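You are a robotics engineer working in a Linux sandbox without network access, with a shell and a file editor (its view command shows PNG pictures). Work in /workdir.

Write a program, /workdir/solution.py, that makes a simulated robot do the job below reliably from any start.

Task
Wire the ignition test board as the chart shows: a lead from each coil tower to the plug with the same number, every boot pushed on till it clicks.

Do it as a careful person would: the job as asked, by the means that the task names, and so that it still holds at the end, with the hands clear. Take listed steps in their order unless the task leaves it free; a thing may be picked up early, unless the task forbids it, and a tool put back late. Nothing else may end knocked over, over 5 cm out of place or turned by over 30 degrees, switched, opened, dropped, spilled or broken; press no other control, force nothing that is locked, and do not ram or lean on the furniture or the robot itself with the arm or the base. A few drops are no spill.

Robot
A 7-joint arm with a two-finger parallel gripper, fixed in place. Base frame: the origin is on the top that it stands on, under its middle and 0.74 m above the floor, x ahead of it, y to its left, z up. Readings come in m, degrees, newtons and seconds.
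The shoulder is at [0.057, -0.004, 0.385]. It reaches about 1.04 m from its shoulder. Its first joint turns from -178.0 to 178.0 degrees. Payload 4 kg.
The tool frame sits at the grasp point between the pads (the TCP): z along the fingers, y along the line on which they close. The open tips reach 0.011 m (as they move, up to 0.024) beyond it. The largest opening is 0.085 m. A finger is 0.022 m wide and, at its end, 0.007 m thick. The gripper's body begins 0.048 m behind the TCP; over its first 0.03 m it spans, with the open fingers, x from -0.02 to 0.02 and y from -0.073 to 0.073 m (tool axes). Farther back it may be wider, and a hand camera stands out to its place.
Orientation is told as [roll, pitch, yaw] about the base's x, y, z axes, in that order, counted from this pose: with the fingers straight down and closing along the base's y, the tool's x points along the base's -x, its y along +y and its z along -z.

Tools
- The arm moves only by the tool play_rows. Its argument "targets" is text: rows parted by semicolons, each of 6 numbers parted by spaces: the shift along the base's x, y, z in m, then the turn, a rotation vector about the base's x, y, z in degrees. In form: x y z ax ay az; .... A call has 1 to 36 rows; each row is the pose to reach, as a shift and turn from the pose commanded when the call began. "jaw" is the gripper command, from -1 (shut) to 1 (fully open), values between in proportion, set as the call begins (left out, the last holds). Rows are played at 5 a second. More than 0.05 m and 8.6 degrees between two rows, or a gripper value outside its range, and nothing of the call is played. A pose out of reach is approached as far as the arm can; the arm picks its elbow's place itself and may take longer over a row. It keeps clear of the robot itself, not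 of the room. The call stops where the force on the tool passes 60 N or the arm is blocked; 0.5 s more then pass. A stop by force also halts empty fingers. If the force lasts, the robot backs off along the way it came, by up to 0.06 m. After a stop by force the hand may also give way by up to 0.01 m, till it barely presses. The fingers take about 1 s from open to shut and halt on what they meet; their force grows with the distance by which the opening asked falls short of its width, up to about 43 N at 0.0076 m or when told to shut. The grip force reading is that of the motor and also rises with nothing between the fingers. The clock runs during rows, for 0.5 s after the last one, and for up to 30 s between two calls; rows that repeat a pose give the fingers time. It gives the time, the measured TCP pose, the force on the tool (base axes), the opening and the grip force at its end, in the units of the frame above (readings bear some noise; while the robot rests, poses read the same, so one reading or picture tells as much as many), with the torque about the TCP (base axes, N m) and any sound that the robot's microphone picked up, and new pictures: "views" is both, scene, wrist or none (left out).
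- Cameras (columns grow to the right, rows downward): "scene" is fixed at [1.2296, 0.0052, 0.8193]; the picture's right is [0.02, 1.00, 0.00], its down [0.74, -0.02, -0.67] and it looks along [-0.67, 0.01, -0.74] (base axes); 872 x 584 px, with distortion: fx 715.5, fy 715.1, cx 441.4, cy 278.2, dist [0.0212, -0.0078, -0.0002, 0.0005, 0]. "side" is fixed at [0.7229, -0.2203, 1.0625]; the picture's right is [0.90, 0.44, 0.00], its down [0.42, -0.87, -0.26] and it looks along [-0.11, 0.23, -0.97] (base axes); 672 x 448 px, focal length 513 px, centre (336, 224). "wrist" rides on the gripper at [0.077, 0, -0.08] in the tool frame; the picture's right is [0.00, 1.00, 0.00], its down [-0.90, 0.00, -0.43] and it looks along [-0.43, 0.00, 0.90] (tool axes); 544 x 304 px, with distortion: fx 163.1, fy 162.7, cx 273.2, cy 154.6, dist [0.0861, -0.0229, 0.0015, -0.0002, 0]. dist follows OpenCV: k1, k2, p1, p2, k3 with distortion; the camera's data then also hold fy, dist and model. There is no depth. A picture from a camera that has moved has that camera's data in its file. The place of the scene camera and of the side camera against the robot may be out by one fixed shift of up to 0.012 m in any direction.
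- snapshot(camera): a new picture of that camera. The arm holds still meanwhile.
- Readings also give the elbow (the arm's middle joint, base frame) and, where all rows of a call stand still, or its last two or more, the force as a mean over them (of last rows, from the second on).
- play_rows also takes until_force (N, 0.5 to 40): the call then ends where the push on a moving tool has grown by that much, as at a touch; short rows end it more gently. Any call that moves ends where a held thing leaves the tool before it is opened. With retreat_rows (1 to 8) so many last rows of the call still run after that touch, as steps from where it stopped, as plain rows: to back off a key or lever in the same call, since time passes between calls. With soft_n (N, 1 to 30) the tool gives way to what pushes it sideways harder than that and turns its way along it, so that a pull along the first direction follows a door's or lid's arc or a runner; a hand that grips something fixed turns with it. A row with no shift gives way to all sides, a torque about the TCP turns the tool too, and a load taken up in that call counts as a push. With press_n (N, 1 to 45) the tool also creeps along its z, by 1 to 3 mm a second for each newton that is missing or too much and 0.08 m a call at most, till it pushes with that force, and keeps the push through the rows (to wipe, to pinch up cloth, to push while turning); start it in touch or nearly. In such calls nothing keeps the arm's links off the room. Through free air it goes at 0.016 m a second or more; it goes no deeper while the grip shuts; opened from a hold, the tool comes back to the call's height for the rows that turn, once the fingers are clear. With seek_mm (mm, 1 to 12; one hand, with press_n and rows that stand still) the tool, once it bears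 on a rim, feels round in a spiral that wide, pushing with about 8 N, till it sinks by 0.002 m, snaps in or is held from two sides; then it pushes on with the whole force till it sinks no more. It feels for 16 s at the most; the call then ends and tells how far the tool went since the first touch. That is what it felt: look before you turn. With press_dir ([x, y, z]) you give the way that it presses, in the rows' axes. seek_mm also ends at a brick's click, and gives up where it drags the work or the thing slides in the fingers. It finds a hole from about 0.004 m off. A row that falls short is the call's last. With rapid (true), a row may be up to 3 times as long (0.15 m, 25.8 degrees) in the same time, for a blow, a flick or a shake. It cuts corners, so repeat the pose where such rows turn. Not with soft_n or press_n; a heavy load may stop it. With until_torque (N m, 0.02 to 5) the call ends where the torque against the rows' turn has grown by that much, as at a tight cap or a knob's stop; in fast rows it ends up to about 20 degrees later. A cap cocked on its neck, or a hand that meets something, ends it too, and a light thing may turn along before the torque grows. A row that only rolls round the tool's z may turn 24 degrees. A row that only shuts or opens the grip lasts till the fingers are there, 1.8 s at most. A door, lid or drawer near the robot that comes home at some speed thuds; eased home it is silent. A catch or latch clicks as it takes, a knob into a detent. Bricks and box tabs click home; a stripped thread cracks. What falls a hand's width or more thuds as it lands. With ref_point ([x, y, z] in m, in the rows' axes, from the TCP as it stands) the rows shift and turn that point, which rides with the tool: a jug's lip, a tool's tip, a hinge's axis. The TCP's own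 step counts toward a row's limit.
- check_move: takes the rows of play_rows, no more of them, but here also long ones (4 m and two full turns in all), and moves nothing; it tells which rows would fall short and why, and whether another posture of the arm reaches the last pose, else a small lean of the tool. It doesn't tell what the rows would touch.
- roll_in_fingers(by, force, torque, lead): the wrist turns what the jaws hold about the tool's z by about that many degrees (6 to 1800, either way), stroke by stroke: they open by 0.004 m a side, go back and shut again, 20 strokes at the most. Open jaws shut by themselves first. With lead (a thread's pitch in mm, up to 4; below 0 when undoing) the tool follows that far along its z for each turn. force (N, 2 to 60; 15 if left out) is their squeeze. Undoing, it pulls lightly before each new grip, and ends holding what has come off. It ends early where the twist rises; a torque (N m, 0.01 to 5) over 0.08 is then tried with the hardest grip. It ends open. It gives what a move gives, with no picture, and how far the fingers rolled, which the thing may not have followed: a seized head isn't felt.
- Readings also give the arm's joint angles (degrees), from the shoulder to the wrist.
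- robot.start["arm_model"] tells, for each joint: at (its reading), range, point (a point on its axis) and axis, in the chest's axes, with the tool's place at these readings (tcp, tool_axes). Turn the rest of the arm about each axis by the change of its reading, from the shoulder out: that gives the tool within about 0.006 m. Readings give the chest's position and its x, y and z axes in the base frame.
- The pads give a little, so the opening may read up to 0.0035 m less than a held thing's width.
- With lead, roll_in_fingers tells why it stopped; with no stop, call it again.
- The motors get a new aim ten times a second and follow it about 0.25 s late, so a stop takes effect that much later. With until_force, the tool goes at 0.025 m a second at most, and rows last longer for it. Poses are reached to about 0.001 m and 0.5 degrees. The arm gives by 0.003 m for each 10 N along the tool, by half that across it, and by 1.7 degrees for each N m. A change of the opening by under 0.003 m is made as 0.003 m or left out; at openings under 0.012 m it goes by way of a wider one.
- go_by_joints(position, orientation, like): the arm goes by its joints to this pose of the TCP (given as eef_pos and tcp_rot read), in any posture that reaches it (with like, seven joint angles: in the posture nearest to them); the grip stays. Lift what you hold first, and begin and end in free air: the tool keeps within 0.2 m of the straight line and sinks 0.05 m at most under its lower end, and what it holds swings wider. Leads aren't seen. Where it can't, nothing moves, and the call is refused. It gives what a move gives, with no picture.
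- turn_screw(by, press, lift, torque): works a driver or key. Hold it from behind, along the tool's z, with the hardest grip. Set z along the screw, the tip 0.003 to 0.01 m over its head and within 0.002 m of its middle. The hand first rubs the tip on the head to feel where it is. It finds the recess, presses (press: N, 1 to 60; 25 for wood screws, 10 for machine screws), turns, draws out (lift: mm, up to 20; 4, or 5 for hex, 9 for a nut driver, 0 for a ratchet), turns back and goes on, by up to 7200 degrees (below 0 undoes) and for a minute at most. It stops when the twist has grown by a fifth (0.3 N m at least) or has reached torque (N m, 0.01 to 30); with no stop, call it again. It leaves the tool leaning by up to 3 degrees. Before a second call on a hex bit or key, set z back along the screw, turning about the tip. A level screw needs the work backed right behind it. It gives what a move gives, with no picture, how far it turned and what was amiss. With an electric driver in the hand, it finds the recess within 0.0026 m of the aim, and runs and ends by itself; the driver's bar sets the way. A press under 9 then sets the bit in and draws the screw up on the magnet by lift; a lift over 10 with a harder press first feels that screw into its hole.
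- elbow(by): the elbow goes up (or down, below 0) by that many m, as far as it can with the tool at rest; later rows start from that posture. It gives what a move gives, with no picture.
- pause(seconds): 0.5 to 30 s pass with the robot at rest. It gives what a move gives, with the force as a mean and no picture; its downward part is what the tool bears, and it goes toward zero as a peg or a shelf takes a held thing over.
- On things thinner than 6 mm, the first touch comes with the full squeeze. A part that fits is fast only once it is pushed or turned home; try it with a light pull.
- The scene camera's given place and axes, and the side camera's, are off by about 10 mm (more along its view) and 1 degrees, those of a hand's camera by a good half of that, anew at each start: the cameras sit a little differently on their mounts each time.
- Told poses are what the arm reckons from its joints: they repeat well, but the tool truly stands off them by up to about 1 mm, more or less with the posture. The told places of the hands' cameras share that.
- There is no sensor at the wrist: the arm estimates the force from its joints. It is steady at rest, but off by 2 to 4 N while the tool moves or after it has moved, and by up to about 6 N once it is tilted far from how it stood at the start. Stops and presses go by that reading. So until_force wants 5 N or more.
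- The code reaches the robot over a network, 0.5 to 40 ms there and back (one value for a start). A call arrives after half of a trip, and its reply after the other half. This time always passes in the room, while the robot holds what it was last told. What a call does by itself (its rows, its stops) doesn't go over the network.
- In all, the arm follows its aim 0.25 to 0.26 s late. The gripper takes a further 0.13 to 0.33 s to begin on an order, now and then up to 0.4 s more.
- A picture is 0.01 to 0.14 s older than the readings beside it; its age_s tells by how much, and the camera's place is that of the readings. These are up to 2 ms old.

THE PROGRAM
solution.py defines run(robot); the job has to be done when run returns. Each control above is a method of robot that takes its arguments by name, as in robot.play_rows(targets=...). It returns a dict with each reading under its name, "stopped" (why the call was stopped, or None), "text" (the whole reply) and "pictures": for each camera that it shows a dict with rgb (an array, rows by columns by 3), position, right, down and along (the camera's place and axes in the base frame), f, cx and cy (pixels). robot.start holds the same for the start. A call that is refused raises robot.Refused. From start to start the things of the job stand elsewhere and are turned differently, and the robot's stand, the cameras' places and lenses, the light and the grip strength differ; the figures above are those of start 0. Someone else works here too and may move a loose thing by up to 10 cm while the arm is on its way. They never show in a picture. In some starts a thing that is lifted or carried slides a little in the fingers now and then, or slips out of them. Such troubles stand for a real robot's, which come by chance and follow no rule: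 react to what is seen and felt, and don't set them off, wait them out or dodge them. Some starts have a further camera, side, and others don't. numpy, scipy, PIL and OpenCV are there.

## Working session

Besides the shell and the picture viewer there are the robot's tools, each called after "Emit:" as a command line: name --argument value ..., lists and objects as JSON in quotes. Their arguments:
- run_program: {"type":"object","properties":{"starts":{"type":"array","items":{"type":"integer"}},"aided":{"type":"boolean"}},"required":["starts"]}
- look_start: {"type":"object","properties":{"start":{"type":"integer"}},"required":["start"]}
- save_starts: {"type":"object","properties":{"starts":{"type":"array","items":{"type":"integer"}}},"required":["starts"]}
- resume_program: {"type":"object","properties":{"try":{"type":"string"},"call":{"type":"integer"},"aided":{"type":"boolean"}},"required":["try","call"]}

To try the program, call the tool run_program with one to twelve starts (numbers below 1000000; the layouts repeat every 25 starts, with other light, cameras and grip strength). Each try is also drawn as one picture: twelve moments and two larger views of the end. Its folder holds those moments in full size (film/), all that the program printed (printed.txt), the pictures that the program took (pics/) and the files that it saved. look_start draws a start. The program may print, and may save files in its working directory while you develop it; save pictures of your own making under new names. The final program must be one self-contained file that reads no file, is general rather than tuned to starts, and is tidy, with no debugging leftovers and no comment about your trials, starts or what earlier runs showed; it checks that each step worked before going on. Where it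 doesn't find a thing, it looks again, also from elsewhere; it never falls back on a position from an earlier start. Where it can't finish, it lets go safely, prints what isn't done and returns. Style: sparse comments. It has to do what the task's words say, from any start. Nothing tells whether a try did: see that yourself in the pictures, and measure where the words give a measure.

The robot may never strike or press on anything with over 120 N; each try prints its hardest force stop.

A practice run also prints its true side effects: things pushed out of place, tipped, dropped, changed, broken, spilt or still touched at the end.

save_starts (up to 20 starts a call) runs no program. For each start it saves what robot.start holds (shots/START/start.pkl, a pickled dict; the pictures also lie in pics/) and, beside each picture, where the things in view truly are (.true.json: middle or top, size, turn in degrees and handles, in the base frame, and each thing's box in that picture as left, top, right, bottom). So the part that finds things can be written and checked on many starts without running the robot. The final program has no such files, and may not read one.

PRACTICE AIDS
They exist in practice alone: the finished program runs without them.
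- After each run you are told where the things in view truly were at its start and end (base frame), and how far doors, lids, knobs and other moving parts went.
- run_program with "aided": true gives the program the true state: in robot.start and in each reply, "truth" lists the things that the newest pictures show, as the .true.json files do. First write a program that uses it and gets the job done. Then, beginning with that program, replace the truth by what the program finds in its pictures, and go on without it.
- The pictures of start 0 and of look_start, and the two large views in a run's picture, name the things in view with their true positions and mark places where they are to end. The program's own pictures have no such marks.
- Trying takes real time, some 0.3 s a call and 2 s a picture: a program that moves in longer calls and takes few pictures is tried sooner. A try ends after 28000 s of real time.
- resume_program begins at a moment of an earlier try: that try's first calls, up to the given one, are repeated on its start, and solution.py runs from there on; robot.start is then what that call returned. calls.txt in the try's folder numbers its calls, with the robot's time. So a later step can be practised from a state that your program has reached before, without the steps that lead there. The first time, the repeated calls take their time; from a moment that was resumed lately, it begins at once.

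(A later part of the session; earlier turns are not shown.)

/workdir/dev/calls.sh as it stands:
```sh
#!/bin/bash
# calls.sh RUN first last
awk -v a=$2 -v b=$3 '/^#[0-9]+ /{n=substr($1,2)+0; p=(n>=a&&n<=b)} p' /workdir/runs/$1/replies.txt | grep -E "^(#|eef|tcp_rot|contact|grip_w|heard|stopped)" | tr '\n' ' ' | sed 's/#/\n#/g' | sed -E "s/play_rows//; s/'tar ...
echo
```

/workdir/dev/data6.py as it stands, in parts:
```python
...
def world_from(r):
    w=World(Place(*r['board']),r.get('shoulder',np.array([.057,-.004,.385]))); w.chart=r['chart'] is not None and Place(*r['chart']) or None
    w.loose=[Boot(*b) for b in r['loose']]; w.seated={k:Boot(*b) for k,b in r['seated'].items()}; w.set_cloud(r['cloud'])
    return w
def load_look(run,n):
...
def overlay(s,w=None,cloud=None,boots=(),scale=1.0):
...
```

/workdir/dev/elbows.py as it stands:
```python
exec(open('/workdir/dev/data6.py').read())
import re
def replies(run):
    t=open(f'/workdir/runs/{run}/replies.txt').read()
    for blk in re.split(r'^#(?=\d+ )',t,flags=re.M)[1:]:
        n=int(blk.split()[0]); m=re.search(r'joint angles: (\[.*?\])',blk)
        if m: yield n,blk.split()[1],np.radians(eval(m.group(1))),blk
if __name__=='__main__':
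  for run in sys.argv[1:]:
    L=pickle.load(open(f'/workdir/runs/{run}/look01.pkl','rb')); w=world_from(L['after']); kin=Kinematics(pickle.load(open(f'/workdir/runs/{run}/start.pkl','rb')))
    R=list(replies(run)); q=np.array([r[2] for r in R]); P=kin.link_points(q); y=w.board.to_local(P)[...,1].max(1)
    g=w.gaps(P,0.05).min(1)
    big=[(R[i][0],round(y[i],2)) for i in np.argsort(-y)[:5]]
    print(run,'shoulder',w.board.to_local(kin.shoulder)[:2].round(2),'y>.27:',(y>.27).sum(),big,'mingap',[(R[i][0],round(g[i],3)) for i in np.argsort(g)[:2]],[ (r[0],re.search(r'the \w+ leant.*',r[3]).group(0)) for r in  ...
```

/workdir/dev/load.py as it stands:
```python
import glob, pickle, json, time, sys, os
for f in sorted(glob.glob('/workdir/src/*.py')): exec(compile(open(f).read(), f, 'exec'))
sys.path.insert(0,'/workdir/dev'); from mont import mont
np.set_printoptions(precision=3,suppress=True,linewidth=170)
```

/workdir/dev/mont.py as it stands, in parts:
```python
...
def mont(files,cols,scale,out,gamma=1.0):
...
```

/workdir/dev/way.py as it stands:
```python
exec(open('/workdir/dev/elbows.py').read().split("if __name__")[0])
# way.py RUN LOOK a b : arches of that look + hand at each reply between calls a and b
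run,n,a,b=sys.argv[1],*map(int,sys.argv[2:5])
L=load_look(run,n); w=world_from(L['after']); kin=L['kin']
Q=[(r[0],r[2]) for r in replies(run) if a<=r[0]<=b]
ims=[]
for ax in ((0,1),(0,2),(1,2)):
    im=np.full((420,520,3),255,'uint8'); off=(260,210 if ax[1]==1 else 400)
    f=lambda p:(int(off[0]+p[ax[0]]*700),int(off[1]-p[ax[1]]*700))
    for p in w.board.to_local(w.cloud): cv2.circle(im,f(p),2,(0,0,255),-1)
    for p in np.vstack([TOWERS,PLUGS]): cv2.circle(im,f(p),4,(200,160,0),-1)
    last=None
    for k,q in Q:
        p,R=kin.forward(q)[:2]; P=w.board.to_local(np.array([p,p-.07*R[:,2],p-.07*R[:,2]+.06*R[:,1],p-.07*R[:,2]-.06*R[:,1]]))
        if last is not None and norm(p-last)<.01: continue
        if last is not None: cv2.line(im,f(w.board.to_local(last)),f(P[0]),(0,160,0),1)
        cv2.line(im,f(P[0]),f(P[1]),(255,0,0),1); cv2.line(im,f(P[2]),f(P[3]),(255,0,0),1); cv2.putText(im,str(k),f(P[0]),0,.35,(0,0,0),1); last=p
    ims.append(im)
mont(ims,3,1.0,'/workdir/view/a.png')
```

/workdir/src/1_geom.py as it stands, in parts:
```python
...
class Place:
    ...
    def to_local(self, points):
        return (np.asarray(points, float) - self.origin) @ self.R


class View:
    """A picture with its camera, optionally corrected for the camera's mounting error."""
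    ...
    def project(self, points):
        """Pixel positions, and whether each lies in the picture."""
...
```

```bash
cd /workdir; python3 - <<'E'
exec(open('/workdir/dev/data6.py').read())
L=load_look('029_start1011',14); w=world_from(L['before']); b=L['board']
print(b.to_local(w.shoulder)); print([(b.to_local(s.position)*100).round() for s in L['sights']])
mont([overlay(s,w) for s in L['sights']],3,0.95,'/workdir/view/b.png')
E
python3 dev/way.py 029_start1011 15 341 365
```

```text
[-0.452  0.181  0.385]
[array([-28., -19.,  30.]), array([ -5., -19.,  41.]), array([-6.,  9., 43.]), array([-27.,   0.,  36.]), array([-38.,  -1.,  28.]), array([-16.,  20.,  34.])]
```

View /workdir/view/b.png

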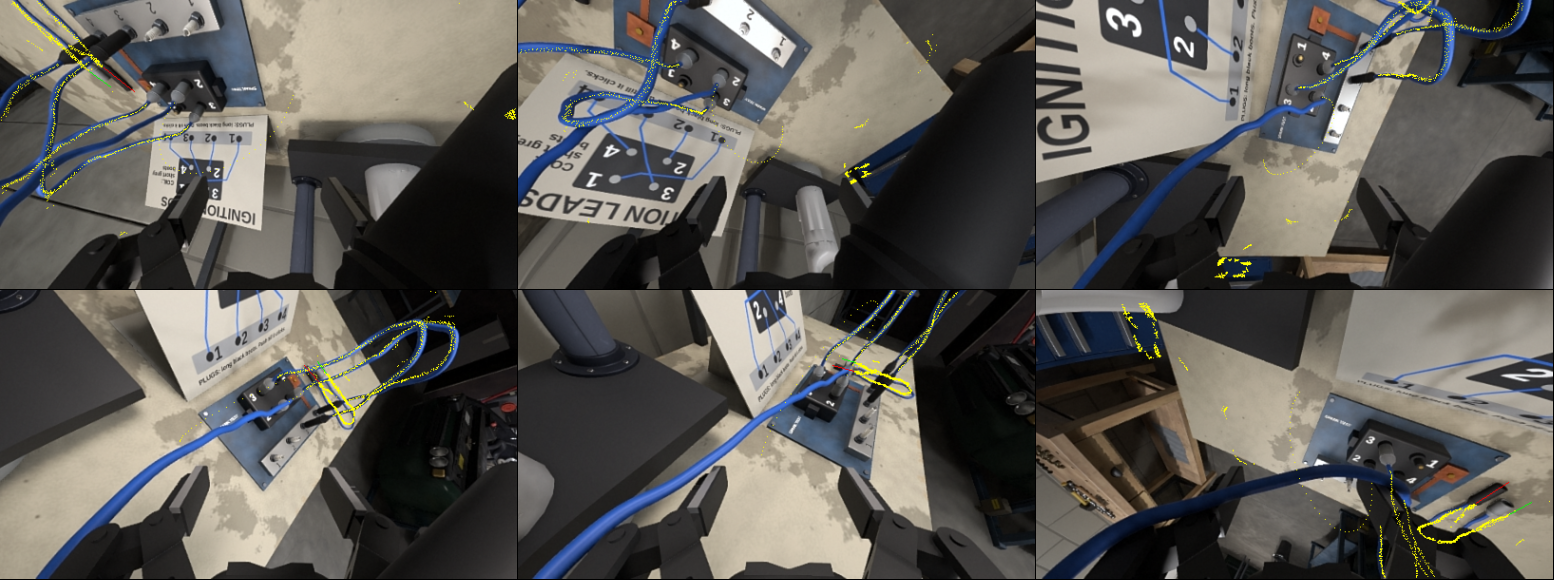

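View /workdir/view/a.png

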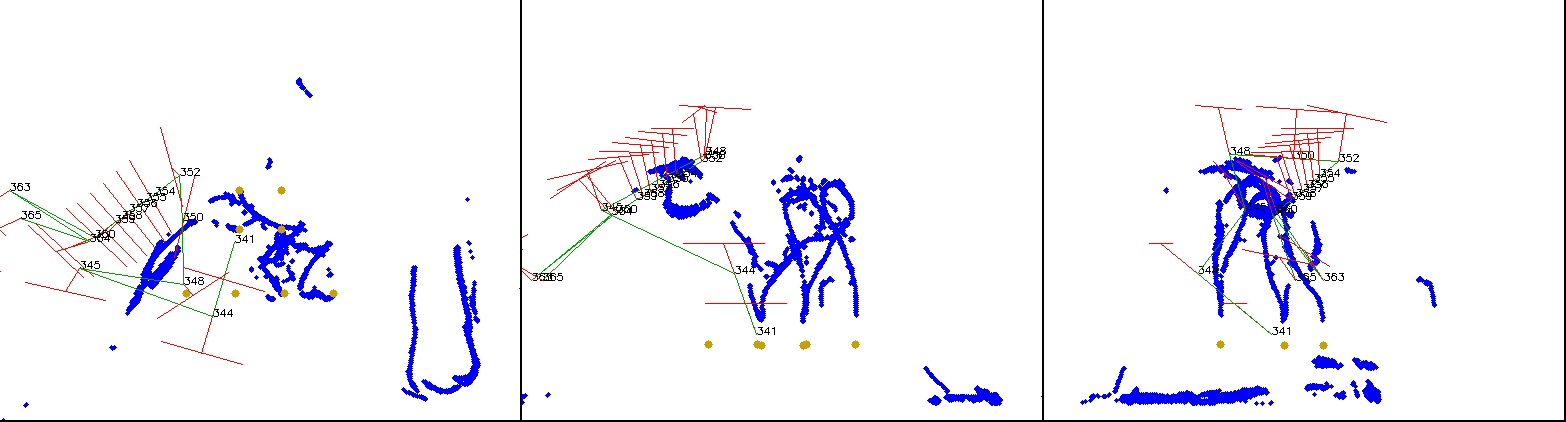

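```bash
cd /workdir; ls runs/029_start1011/spy* | tr '\n' ' '; python3 - <<'E'
exec(open('/workdir/dev/data6.py').read())
run='029_start1011'; ims=[]
for f in sorted(glob.glob(f'/workdir/runs/{run}/spy*.pkl')):
    r=pickle.load(open(f,'rb'))
    if 290<r['call']<345:
        v=View(r['pics']['scene']); u=v.project(r['p'])[0].astype(int); x=np.clip(u[0]-136,0,872-272); y=np.clip(u[1]-100,0,584-152)
        ims+=[cv2.resize(v.rgb[y:y+152,x:x+272],None,fx=2,fy=2,interpolation=cv2.INTER_CUBIC),r['pics']['wrist']['rgb']]
L=load_look(run,13); w=world_from(L['after']); ims+=[overlay(s,w) for s in L['sights'][:2]]
mont(ims,2,1.0,'/workdir/view/a.png')
E
dev/calls.sh 029_start1011 318 340 | cut -c1-100; grep -h -c "uf7.*F changed" runs/028_*/log.txt runs/029_*/log.txt | tr '\n' ' '
```

```text
runs/029_start1011/spy0080.pkl runs/029_start1011/spy0124.pkl runs/029_start1011/spy0169.pkl runs/029_start1011/spy0213.pkl runs/029_start1011/spy0290.pkl runs/029_start1011/spy0338.pkl runs/029_start1011/spy0420.pkl runs/029_start1011/spy0489.pkl runs/029_start1011/spy0533.pkl runs/029_start1011/spy0579.pkl runs/029_start1011/spy0586.pkl runs/029_start1011/spy0589.pkl 
#318  {6,'jaw': -0.2941176470588236} [0.335,0.2169,0.0883] [-1.4,-37.8,-40.7] F[-0.2,0.7,-2.7] w0.03
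#319  {14} [0.3385,0.1054,0.0822] [26.8,-31.4,-148.8] F[-0.8,-0.2,1.4] w0.03 
#320  {11} [0.3414,0.0978,0.0769] [43.2,-14.7,132.9] F[0.5,-1.4,1.4] w0.03 
#321 go_by_joints  [0.3419,0.0973,0.0771] [43.6,-14.5,132.9] F[-0.8,-2.2,-0.1] w0.03 
#322  {11} [0.3448,0.088,0.0721] [49.5,12.7,62.5] F[1.6,-2.8,2.4] w0.03 
#323  {7} [0.3459,0.0837,0.0682] [45.1,32.2,18.0] F[3.4,-1.9,2.2] w0.03 
#324 go_by_joints  [0.347,0.0848,0.0685] [45.0,32.3,18.0] F[1.9,-2.8,1.6] w0.03 
#325  {13} [0.3511,0.1709,0.0628] [-0.1,53.7,-94.7] F[3.4,-1.4,-0.6] w0.03 
#326 snapshot {'camera': 'wrist'} 
#327  {3} [0.354,0.2034,0.0382] [-0.1,53.8,-94.5] F[3.8,-1.8,-0.9] w0.03 
#328  {4,uf12} [0.3561,0.2198,0.0277] [0.6,54.0,-94.0] F[3.6,-0.3,1.6] w0.03 
#329  {6,'jaw': -1.0} [0.356,0.2193,0.0277] [0.6,54.0,-94.0] F[4.6,-0.2,0.0] w0.0152 
#330  {5} [0.355,0.2194,0.0971] [-0.2,54.0,-94.6] F[4.3,-0.3,-0.1] w0.0152 
#331  {15} [0.3284,0.2421,0.2994] [63.8,21.7,1.8] F[4.6,-2.0,0.7] w0.0152 
#332  {14} [0.3013,0.2649,0.3007] [60.2,-28.8,52.8] F[3.9,-2.9,1.3] w0.0156 
#333  {8} [0.2854,0.2779,0.3193] [35.7,-48.2,99.6] F[2.8,-2.7,1.9] w0.0156 
#334  {1} [0.2829,0.2795,0.3251] [31.8,-49.0,106.0] F[1.7,-3.0,2.2] w0.0156 
#335 go_by_joints  [0.2832,0.2799,0.3258] [31.5,-49.3,106.6] F[3.1,-3.4,1.8] w0.0156 
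#336  {10} [0.2664,0.2933,0.3169] [0.0,-44.7,162.0] F[1.1,-2.7,1.9] w0.0156 
#337  {9} [0.2881,0.4161,0.1487] [0.0,-45.2,162.1] F[1.5,-2.7,1.3] w0.0156 
#338  {1,'views': 'both'} [0.2876,0.4159,0.1483] [0.0,-45.2,162.0] F[0.4,-2.9,2.0] w0.0156 
#339  {1} [0.2857,0.4164,0.143] [0.1,-42.3,161.6] F[0.7,-2.0,2.3] w0.0156 
#340  {5,uf12} [0.2858,0.4171,0.1211] [-0.5,-42.4,162.5] F[1.3,-2.3,3.1] w0.022 

0 0 1 0 0 0 0 0 0 1 0 0 2 0 0 0 0 0 1 0 
```

View /workdir/view/a.png

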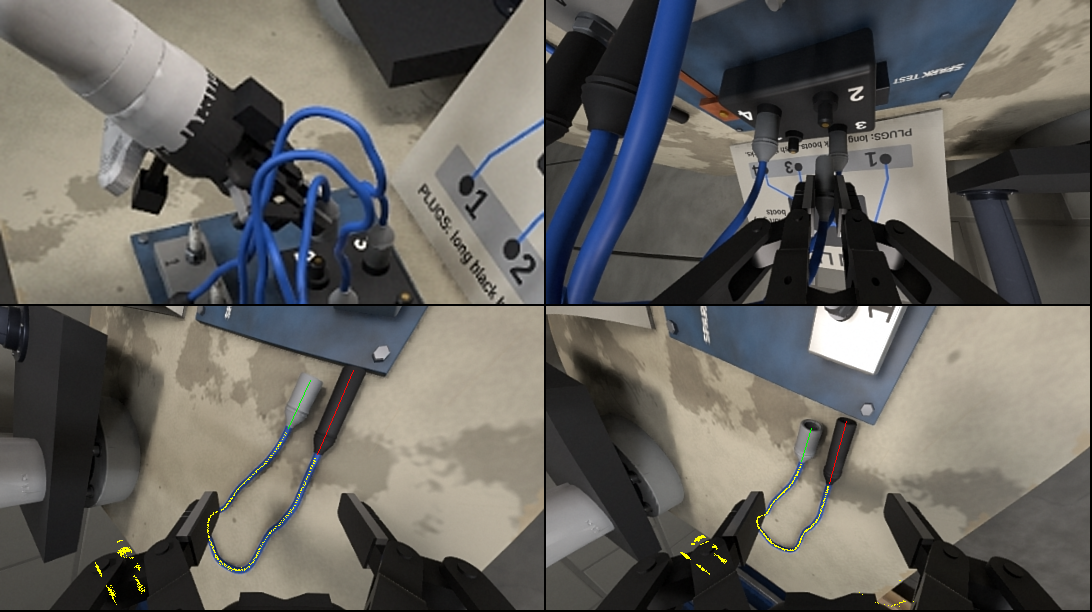

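```bash
cd /workdir && wc -l src/*.py && cat src/1_geom.py src/2_arm.py
```

```text
  157 src/1_geom.py
  242 src/2_arm.py
  174 src/3_board.py
  254 src/4_leads.py
  302 src/5_world.py
  406 src/6_plan.py
  356 src/7_job.py
 1891 total
"""Wires the ignition test board: grey boots on the coil towers, black boots on the plugs."""
import copy
import itertools
from collections import namedtuple

import cv2
import numpy as np
from scipy import ndimage
from scipy.optimize import least_squares, minimize
from scipy.spatial import cKDTree
from scipy.spatial.transform import Rotation

UP = np.array([0.0, 0.0, 1.0])
TOOL_DOWN = np.diag([-1.0, 1.0, -1.0])

# Board frame: origin on the bench under the coil's middle, x along the rail, y toward the chart.
TOWERS = np.array([[x, y, 0.078] for y in (0.0285, -0.0285) for x in (-0.03, 0.03)])
PLUGS = np.array([[x, -0.1186, 0.079] for x in (-0.105, -0.035, 0.035, 0.105)])
BRASS = np.vstack([TOWERS, [0.1241, -0.002, 0.0235]])
PLATE = (-0.17, 0.17, -0.167, 0.073, 0.007)
RAIL = (-0.1336, 0.1336, -0.152, -0.1025, 0.03)
COIL = (-0.073, 0.073, -0.052, 0.052, 0.05)
COIL_EARS = (-0.087, 0.087, -0.014, 0.014, 0.042)
BLOCK = (0.104, 0.144, -0.0215, 0.018, 0.0195)
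STRAP = (0.118, 0.13, -0.1025, -0.0215, 0.01)
CHART_HALF_WIDTH, CHART_DEPTH, CHART_HEIGHT, CHART_LEAN = 0.21, 0.193, 0.265, np.radians(27)


class Unfinished(Exception):
    """The job cannot be carried on."""


def unit(v):
    v = np.asarray(v, float)
    return v / np.maximum(np.linalg.norm(v, axis=-1, keepdims=True), 1e-12)


def dot(a, b):
    return np.sum(a * b, axis=-1)


def norm(v):
    return np.linalg.norm(v, axis=-1)


def level(v):
    return unit(v * [1, 1, 0])


def over(value):
    return np.maximum(value, 0)


def ramp(value, low, high):
    return np.clip((value - low) / (high - low), 0, 1)


def turn(rotvec):
    rotvec = np.asarray(rotvec, float)
    return Rotation.from_rotvec(rotvec.reshape(-1, 3)).as_matrix().reshape(rotvec.shape + (3,))


def rotvec_of(R):
    return Rotation.from_matrix(R.reshape(-1, 3, 3)).as_rotvec().reshape(R.shape[:-1])


def transposed(R):
    return np.swapaxes(R, -1, -2)


def apply(R, v):
    return (R @ np.asarray(v, float)[..., None])[..., 0]


def frame(z, x):
    z, x = np.broadcast_arrays(unit(z), x)
    x = unit(x - z * dot(z, x)[..., None])
    return np.stack([x, np.cross(z, x), z], axis=-1)


def heading(angle):
    angle = np.asarray(angle, float)
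    return np.stack([np.cos(angle), np.sin(angle), np.zeros_like(angle)], axis=-1)


def grid(*axes):
    return np.stack(np.meshgrid(*axes, indexing="ij"), axis=-1).reshape(-1, len(axes))


def sample(image, uv):
    """Bilinear values of an image at any array of pixel positions."""
    flat = np.asarray(uv, np.float32).reshape(-1, 2)
    padded = np.pad(flat, ((0, -len(flat) % 1024 or 1024), (0, 0))).reshape(-1, 1024, 2)
    out = cv2.remap(image, padded, None, cv2.INTER_LINEAR, borderMode=cv2.BORDER_REPLICATE)
    return out.reshape((-1,) + image.shape[2:])[:len(flat)].reshape(uv.shape[:-1] + image.shape[2:])


class Place:
    """A frame on the bench top."""

    def __init__(self, x, y, yaw):
        self.pose = np.array([x, y, yaw], float)
        self.origin = np.array([x, y, 0.0])
        self.yaw = yaw
        self.R = turn(UP * yaw)

    def to_base(self, points):
        return np.asarray(points, float) @ self.R.T + self.origin

    def to_local(self, points):
        return (np.asarray(points, float) - self.origin) @ self.R


class View:
    """A picture with its camera, optionally corrected for the camera's mounting error."""

    def __init__(self, picture, error=np.zeros(6)):
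        self.picture = picture
        self.rgb = picture["rgb"]
        told = frame(picture["along"], np.asarray(picture["right"], float))
        self.position = picture["position"] + told @ error[:3]
        self.R = told @ turn(error[3:])
        self.focal = np.array([picture["f"], picture.get("fy", picture["f"])])
        self.centre = np.array([picture["cx"], picture["cy"]])
        self.dist = np.asarray(picture.get("dist", np.zeros(5)), float)
        self.size = np.array(self.rgb.shape[1::-1])

    def project(self, points):
        """Pixel positions, and whether each lies in the picture."""
        local = (points - self.position) @ self.R
        depth = np.maximum(local[..., 2], 1e-3)
        x, y = local[..., 0] / depth, local[..., 1] / depth
        r2 = x * x + y * y
        ahead = (local[..., 2] > 0.02) & (r2 < 3.2)
        r2 = np.minimum(r2, 3.2)
        k1, k2, p1, p2, k3 = self.dist
        gain = 1 + r2 * (k1 + r2 * (k2 + r2 * k3))
        u = x * gain + 2 * p1 * x * y + p2 * (r2 + 2 * x * x)
        v = y * gain + 2 * p2 * x * y + p1 * (r2 + 2 * y * y)
        uv = np.clip(np.stack([u, v], axis=-1) * self.focal + self.centre, -5000, 5000)
        return uv, ahead & np.all((uv > 1) & (uv < self.size - 2), axis=-1)

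    def sees(self, points):
        return self.project(points)

    def rays(self, uv):
        K = np.array([[self.focal[0], 0, self.centre[0]], [0, self.focal[1], self.centre[1]], [0, 0, 1]])
        flat = np.asarray(uv, float).reshape(-1, 1, 2)
        xy = cv2.undistortPointsIter(flat, K, self.dist, None, None, (3, 30, 1e-6)).reshape(-1, 2)
        return np.column_stack([xy, np.ones(len(xy))]) @ self.R.T

    def on_level(self, uv, z):
        rays = self.rays(uv)
        return self.position + rays * (z - self.position[2]) / np.minimum(rays[:, 2:], -1e-3)

    def log_colour(self, blur):
        return np.log(cv2.GaussianBlur(self.rgb.astype(np.float32), (0, 0), blur) + 10)
CAMERA_AT = np.array([0.077, 0.0, -0.08])
CAMERA_AXES = np.column_stack([[0, 1, 0], unit([-0.9028, 0, -0.43]), unit([-0.43, 0, 0.9028])])
PAD_HALF_WIDTH = 0.011
FULL_OPENING = 0.085


def tip_reach(opening):
    return np.sqrt(0.0575 ** 2 - (opening / 2 - 0.0057) ** 2) - 0.033


def hand_spheres(opening):
    """Spheres (x, y, z, radius) in the tool frame that cover the hand and wrist."""
    side, tip = opening / 2, tip_reach(opening)
    joint = tip - 0.0445
    crank = np.array([0.058 + 0.1 * side, -0.062 - 0.5 * side])
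    knuckle = np.array([side + 0.025, joint - 0.007])
    finger = [(x, side + 0.0035, tip - back, 0.0042) for x in (-0.008, 0.008) for back in (0.003, 0.012, 0.022, 0.032)]
    finger += [(0, side + 0.0035, tip - 0.003, 0.0042), (0, side + 0.009, tip - 0.027, 0.008),
               (0, *(crank + knuckle) / 2, 0.012), (0, *crank, 0.013), (0, 0.04, -0.08, 0.016)]
    for x in (-1, 1):
        finger += [(0.01 * x, side + 0.011, joint, 0.01), (0.005 * x, *knuckle, 0.01),
                   (0.012 * x, 0.7 * side + 0.01, 0.7 * joint - 0.023, 0.009)]
    finger = np.array(finger)
    body = [(0, y, -0.066, 0.02) for y in (-0.018, 0, 0.018)]
    body += [(0, 0, -0.103, 0.04), (0, 0, -0.135, 0.042), (-0.041, 0, -0.087, 0.025), (-0.041, 0, -0.11, 0.025),
             (0.08, 0, -0.088, 0.022), (0.055, 0, -0.108, 0.014), (0.058, 0.023, -0.155, 0.027),
             (0.058, -0.023, -0.155, 0.027)]
    body += [(0, 0, z, 0.048) for z in (-0.175, -0.22, -0.265, -0.309)]
    return np.vstack([finger, finger * [1, -1, 1, 1], body])


def spheres_at(spheres, position, R):
    return spheres[:, :3] @ transposed(R) + position[..., None, :]


def zyz(R):
    return np.stack([np.arctan2(R[..., 1, 2], R[..., 0, 2]), np.arccos(np.clip(R[..., 2, 2], -1, 1)),
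                     np.arctan2(R[..., 2, 1], -R[..., 2, 0])], axis=-1)


def flipped(angles):
    """The other set of z-y-z angles for the same turn."""
    return (angles * [1, -1, 1] + [0, np.pi, 0]) % (2 * np.pi) - np.pi


class Kinematics:
    LINK_RADIUS = 0.05

    def __init__(self, start):
        model = start["arm_model"]
        axes, origin = np.array(start["chest axes"]).T, np.array(start["chest position"])
        self.at = np.radians(model["at"])
        self.low, self.high = np.radians(model["range"]).T
        self.points = np.array(model["point"]) @ axes.T + origin
        self.axes = unit(np.array(model["axis"]) @ axes.T)
        self.tcp = axes @ model["tcp"] + origin
        self.tool = frame(axes @ model["tool_axes"][2], axes @ model["tool_axes"][0])
        self.cross = np.array([np.cross(np.eye(3), axis) for axis in self.axes])
        tcp, self.tool_at_zero, points, _ = self.forward(np.zeros(7))
        self.shoulder = np.r_[points[0, :2], points[1, 2]]
        self.upper, self.lower, self.hand = np.diff([points[1, 2], points[3, 2], points[5, 2], tcp[2]])

    def forward(self, q):
        """Tool position and axes, and each joint's point and axis."""
        angle = (q - self.at)[..., None, None]
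        steps = np.eye(3) + np.sin(angle) * self.cross + (1 - np.cos(angle)) * (self.cross @ self.cross)
        R, shift = np.broadcast_to(np.eye(3), q.shape[:-1] + (3, 3)), 0
        points, axes = [], []
        for i in range(7):
            points.append(R @ self.points[i] + shift)
            axes.append(R @ self.axes[i])
            R = R @ steps[..., i, :, :]
            shift = points[-1] - R @ self.points[i]
        return R @ self.tcp + shift, R @ self.tool, np.stack(points, -2), np.stack(axes, -2)

    def follow(self, q, position, R, rounds=3):
        """The postures nearest to q that reach the poses, and what is left of the error."""
        for step in range(rounds + 1):
            tcp, tool, points, axes = self.forward(q)
            error = np.concatenate([position - tcp, 0.3 * rotvec_of(R @ transposed(tool))], -1)
            if step == rounds:
                return q, norm(error)
            J = np.concatenate([np.cross(axes, tcp[..., None, :] - points), 0.3 * axes], -1)
            J_inverse = J @ np.linalg.inv(transposed(J) @ J + 1e-4 * np.eye(6))
            inward = 0.15 * (over(self.low + 0.35 - q) - over(q - self.high + 0.35))
            change = inward + apply(J_inverse, error - apply(transposed(J), inward))
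            change /= np.maximum(1, np.abs(change).max(-1, keepdims=True) / 0.25)
            q = np.clip(q + change, self.low + 0.02, self.high - 0.02)

    def postures(self, position, R):
        """Postures for each pose over a range of elbow places, with their strain; infinite where out of reach."""
        swing = np.radians([0, -12, 12, -25, 25, -40, 40, -55, 55])
        reach = position - self.hand * R[..., 2] - self.shoulder
        length = norm(reach)
        a, b = self.upper, self.lower
        bend = np.arccos(np.clip((length ** 2 - a * a - b * b) / (2 * a * b), -1, 1))
        lean = np.arccos(reach[..., 2] / length) - np.arctan2(b * np.sin(bend), a + b * np.cos(bend))
        sideways = np.array([0.0, 1.0, 0.0])
        upper = turn(np.arctan2(reach[..., 1], reach[..., 0])[..., None] * UP) @ turn(lean[..., None] * sideways)
        upper = turn(swing[:, None] * unit(reach)[..., None, :]) @ upper[..., None, :, :]
        lower = upper @ turn(bend[..., None] * sideways)[..., None, :, :]
        shoulder = zyz(upper)
        shoulder = np.where(np.abs(shoulder[..., 2:]) > 2.0, flipped(shoulder), shoulder)
        wrist = zyz(transposed(lower) @ (R @ self.tool_at_zero.T)[..., None, :, :])
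        wrist = np.where((np.abs(wrist[..., :1]) > 1.7) & (wrist[..., 1:2] < 0.45), flipped(wrist), wrist)
        bends = np.broadcast_to(bend[..., None, None], shoulder.shape[:-1] + (1,))
        q = np.concatenate([shoulder * [1, 1, -1], bends, wrist * [-1, 1, -1]], -1)
        return q, self.strain(q) + 0.4 * swing ** 2

    def strain(self, q):
        """Grows toward the joint limits, the stretched arm and the straight wrist."""
        room = np.minimum(q - self.low, self.high - q)
        room[..., 3::2] = np.minimum(q[..., 3::2] - [0.2, -0.65], room[..., 3::2])
        cost = (np.maximum(0.45 - room, 0) ** 2).sum(-1) * 6 + 0.1 * q[..., 2] ** 2 + 0.03 * q[..., 4] ** 2
        cost += 0.7 * ramp(q[..., 5], 0.5, 0.1)
        return np.where(room.min(-1) > 0.06, cost, np.inf)

    def link_points(self, q):
        points = self.forward(q)[2]
        share = np.array([0.0, 0.2, 0.4, 0.6, 0.8])[:, None]
        elbow = points[..., 3:4, :]
        return np.concatenate([elbow + share * (points[..., 5:6, :] - elbow),
                               elbow + share[1:3] * (points[..., 1:2, :] - elbow)], -2)


def straight(poses, step=0.03, angle=6.0):
    """Positions and axes in even steps through the given poses, without the first."""
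    positions, axes = [], []
    for (p0, R0), (p1, R1) in zip(poses, poses[1:]):
        rotvec = rotvec_of(R1 @ R0.T)
        count = int(max(1, np.ceil(norm(p1 - p0) / step), np.ceil(np.degrees(norm(rotvec)) / angle)))
        share = np.arange(1, count + 1)[:, None] / count
        positions.append(p0 + share * (p1 - p0))
        axes.append(turn(share * rotvec) @ R0)
    return np.concatenate(positions), np.concatenate(axes)


class Arm:
    """Moves the robot, keeps track of the commanded pose, and counts the clicks and what may have loosened a boot."""

    def __init__(self, robot):
        self.robot = robot
        self.kin = Kinematics(robot.start)
        self.clicks = self.jolts = 0
        self.note(robot.start)

    def note(self, reply):
        self.position = np.array(reply["eef_pos"])
        self.R = Rotation.from_euler("xyz", reply["tcp_rot"], degrees=True).as_matrix() @ TOOL_DOWN
        self.aim = self.position, self.R
        self.q = np.radians(reply["joint angles"])
        self.force = np.array(reply["contact_force"])
        self.opening = reply["grip_width"]
        self.stopped = bool(reply.get("stopped"))
        heard = " ".join(line for line in reply["text"].splitlines() if line.startswith("heard"))
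        self.clicks += "snap" in heard or "click" in heard
        self.jolts += "pop" in heard

    def play(self, positions, axes, **options):
        """Plays the poses as rows; False where the arm was stopped or fell short."""
        for first in range(0, len(positions), 36):
            p, R = positions[first:first + 36], axes[first:first + 36]
            rows = np.hstack([p - self.aim[0], np.degrees(rotvec_of(R @ self.aim[1].T))])
            targets = ";".join(" ".join(f"{v:.5f}" for v in row) for row in rows)
            try:
                reply = self.robot.play_rows(targets=targets, **options)
            except self.robot.Refused:
                return False
            self.note(reply)
            pressing = "press_n" in options
            self.jolts += not pressing and (self.stopped or norm(self.force) > 14)
            if self.stopped or "out of reach" in reply["text"]:
                return False
            if norm(self.force) > 10 and not pressing:
                self.aim = p[-1], R[-1]
        return True

    def move(self, position, R=None, step=0.03, angle=6.0, **options):
        return self.play(*straight([self.aim, (position, self.aim[1] if R is None else R)], step, angle), **options)

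    def stand(self, rows, **options):
        self.play(np.tile(self.aim[0], (rows, 1)), np.tile(self.aim[1], (rows, 1, 1)), **options)

    def set_opening(self, opening):
        self.stand(6, jaw=float(np.clip(2 * opening / FULL_OPENING - 1, -1, 1)))

    def take_posture(self, goal):
        """Goes by the joints to a posture with about the present tool pose, in steps that keep the tool near it."""
        position, R = self.kin.forward(goal)[:2]
        angles = Rotation.from_matrix(R @ TOOL_DOWN).as_euler("xyz", degrees=True)
        for q in np.linspace(self.q, goal, 2 + int(np.abs(goal - self.q).max() / 0.4))[1:]:
            like = np.degrees(self.kin.follow(q, position, R)[0])
            try:
                self.note(self.robot.go_by_joints(position=position.tolist(), orientation=angles.tolist(),
                                                  like=like.tolist()))
            except self.robot.Refused:
                return False
            if self.stopped:
                return False
        return True

    def astray(self, world, q, planned):
        """Whether the elbow has drifted far from its planned place, or toward something."""
        room, wanted = world.link_room(self.kin, np.array([q, planned]))
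        return np.abs(q - planned).max() > 0.3 or room < min(wanted - 0.01, 0.05)

    def follow(self, world, way, step=0.03, angle=6.0, **options):
        """Follows a line of postures; True if to its end, and the part of it that was covered."""
        fine = np.concatenate([np.linspace(a, b, 8, endpoint=False) for a, b in zip(way, way[1:])] + [way[-1:]])
        positions, axes = self.kin.forward(fine)[:2]
        effort = np.maximum(norm(np.diff(positions, axis=0)) / step,
                            np.degrees(norm(rotvec_of(axes[1:] @ transposed(axes[:-1])))) / angle)
        effort = np.r_[0, np.cumsum(effort)] / 0.85
        marks = np.searchsorted(effort, np.linspace(0, effort[-1], int(effort[-1]) + 2) - 1e-9)
        way, positions, axes = fine[marks], positions[marks], axes[marks]
        done, last, jolts = 0, len(way) - 1, self.jolts
        while done < last:
            part, q = [], self.q
            for i in np.array_split(np.arange(done + 1, last + 1), (last - done) // 15 + 1)[0]:
                part.append(i)
                q = self.kin.follow(q, positions[i], axes[i])[0]
                if self.astray(world, q, way[i]):
                    break
            moved = self.play(*straight([self.aim, *zip(positions[part], axes[part])], 0.048, 8.4), **options)
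            miss = norm(positions[part] - self.position) + 0.2 * norm(rotvec_of(axes[part] @ self.R.T))
            done = part[-1] if moved else part[miss.argmin()]
            if self.jolts > jolts or miss.min() > 0.06:
                return False, way[:done + 1]
            if (not moved or self.astray(world, self.q, way[done])) and not self.take_posture(way[done]):
                if self.stopped or not moved or world.link_room(self.kin, self.q) < 0.015:
                    return False, way[:done + 1]
        return True, way

    def run(self, world, way, step=0.03, angle=6.0, **options):
        """Follows a line of postures, and goes back to its beginning where it cannot get through."""
        through, covered = self.follow(world, way, step, angle, **options)
        if not through:
            self.follow(world, covered[::-1])
        return through

    def snapshot(self, camera):
        return self.robot.snapshot(camera=camera)["pictures"][camera]
```

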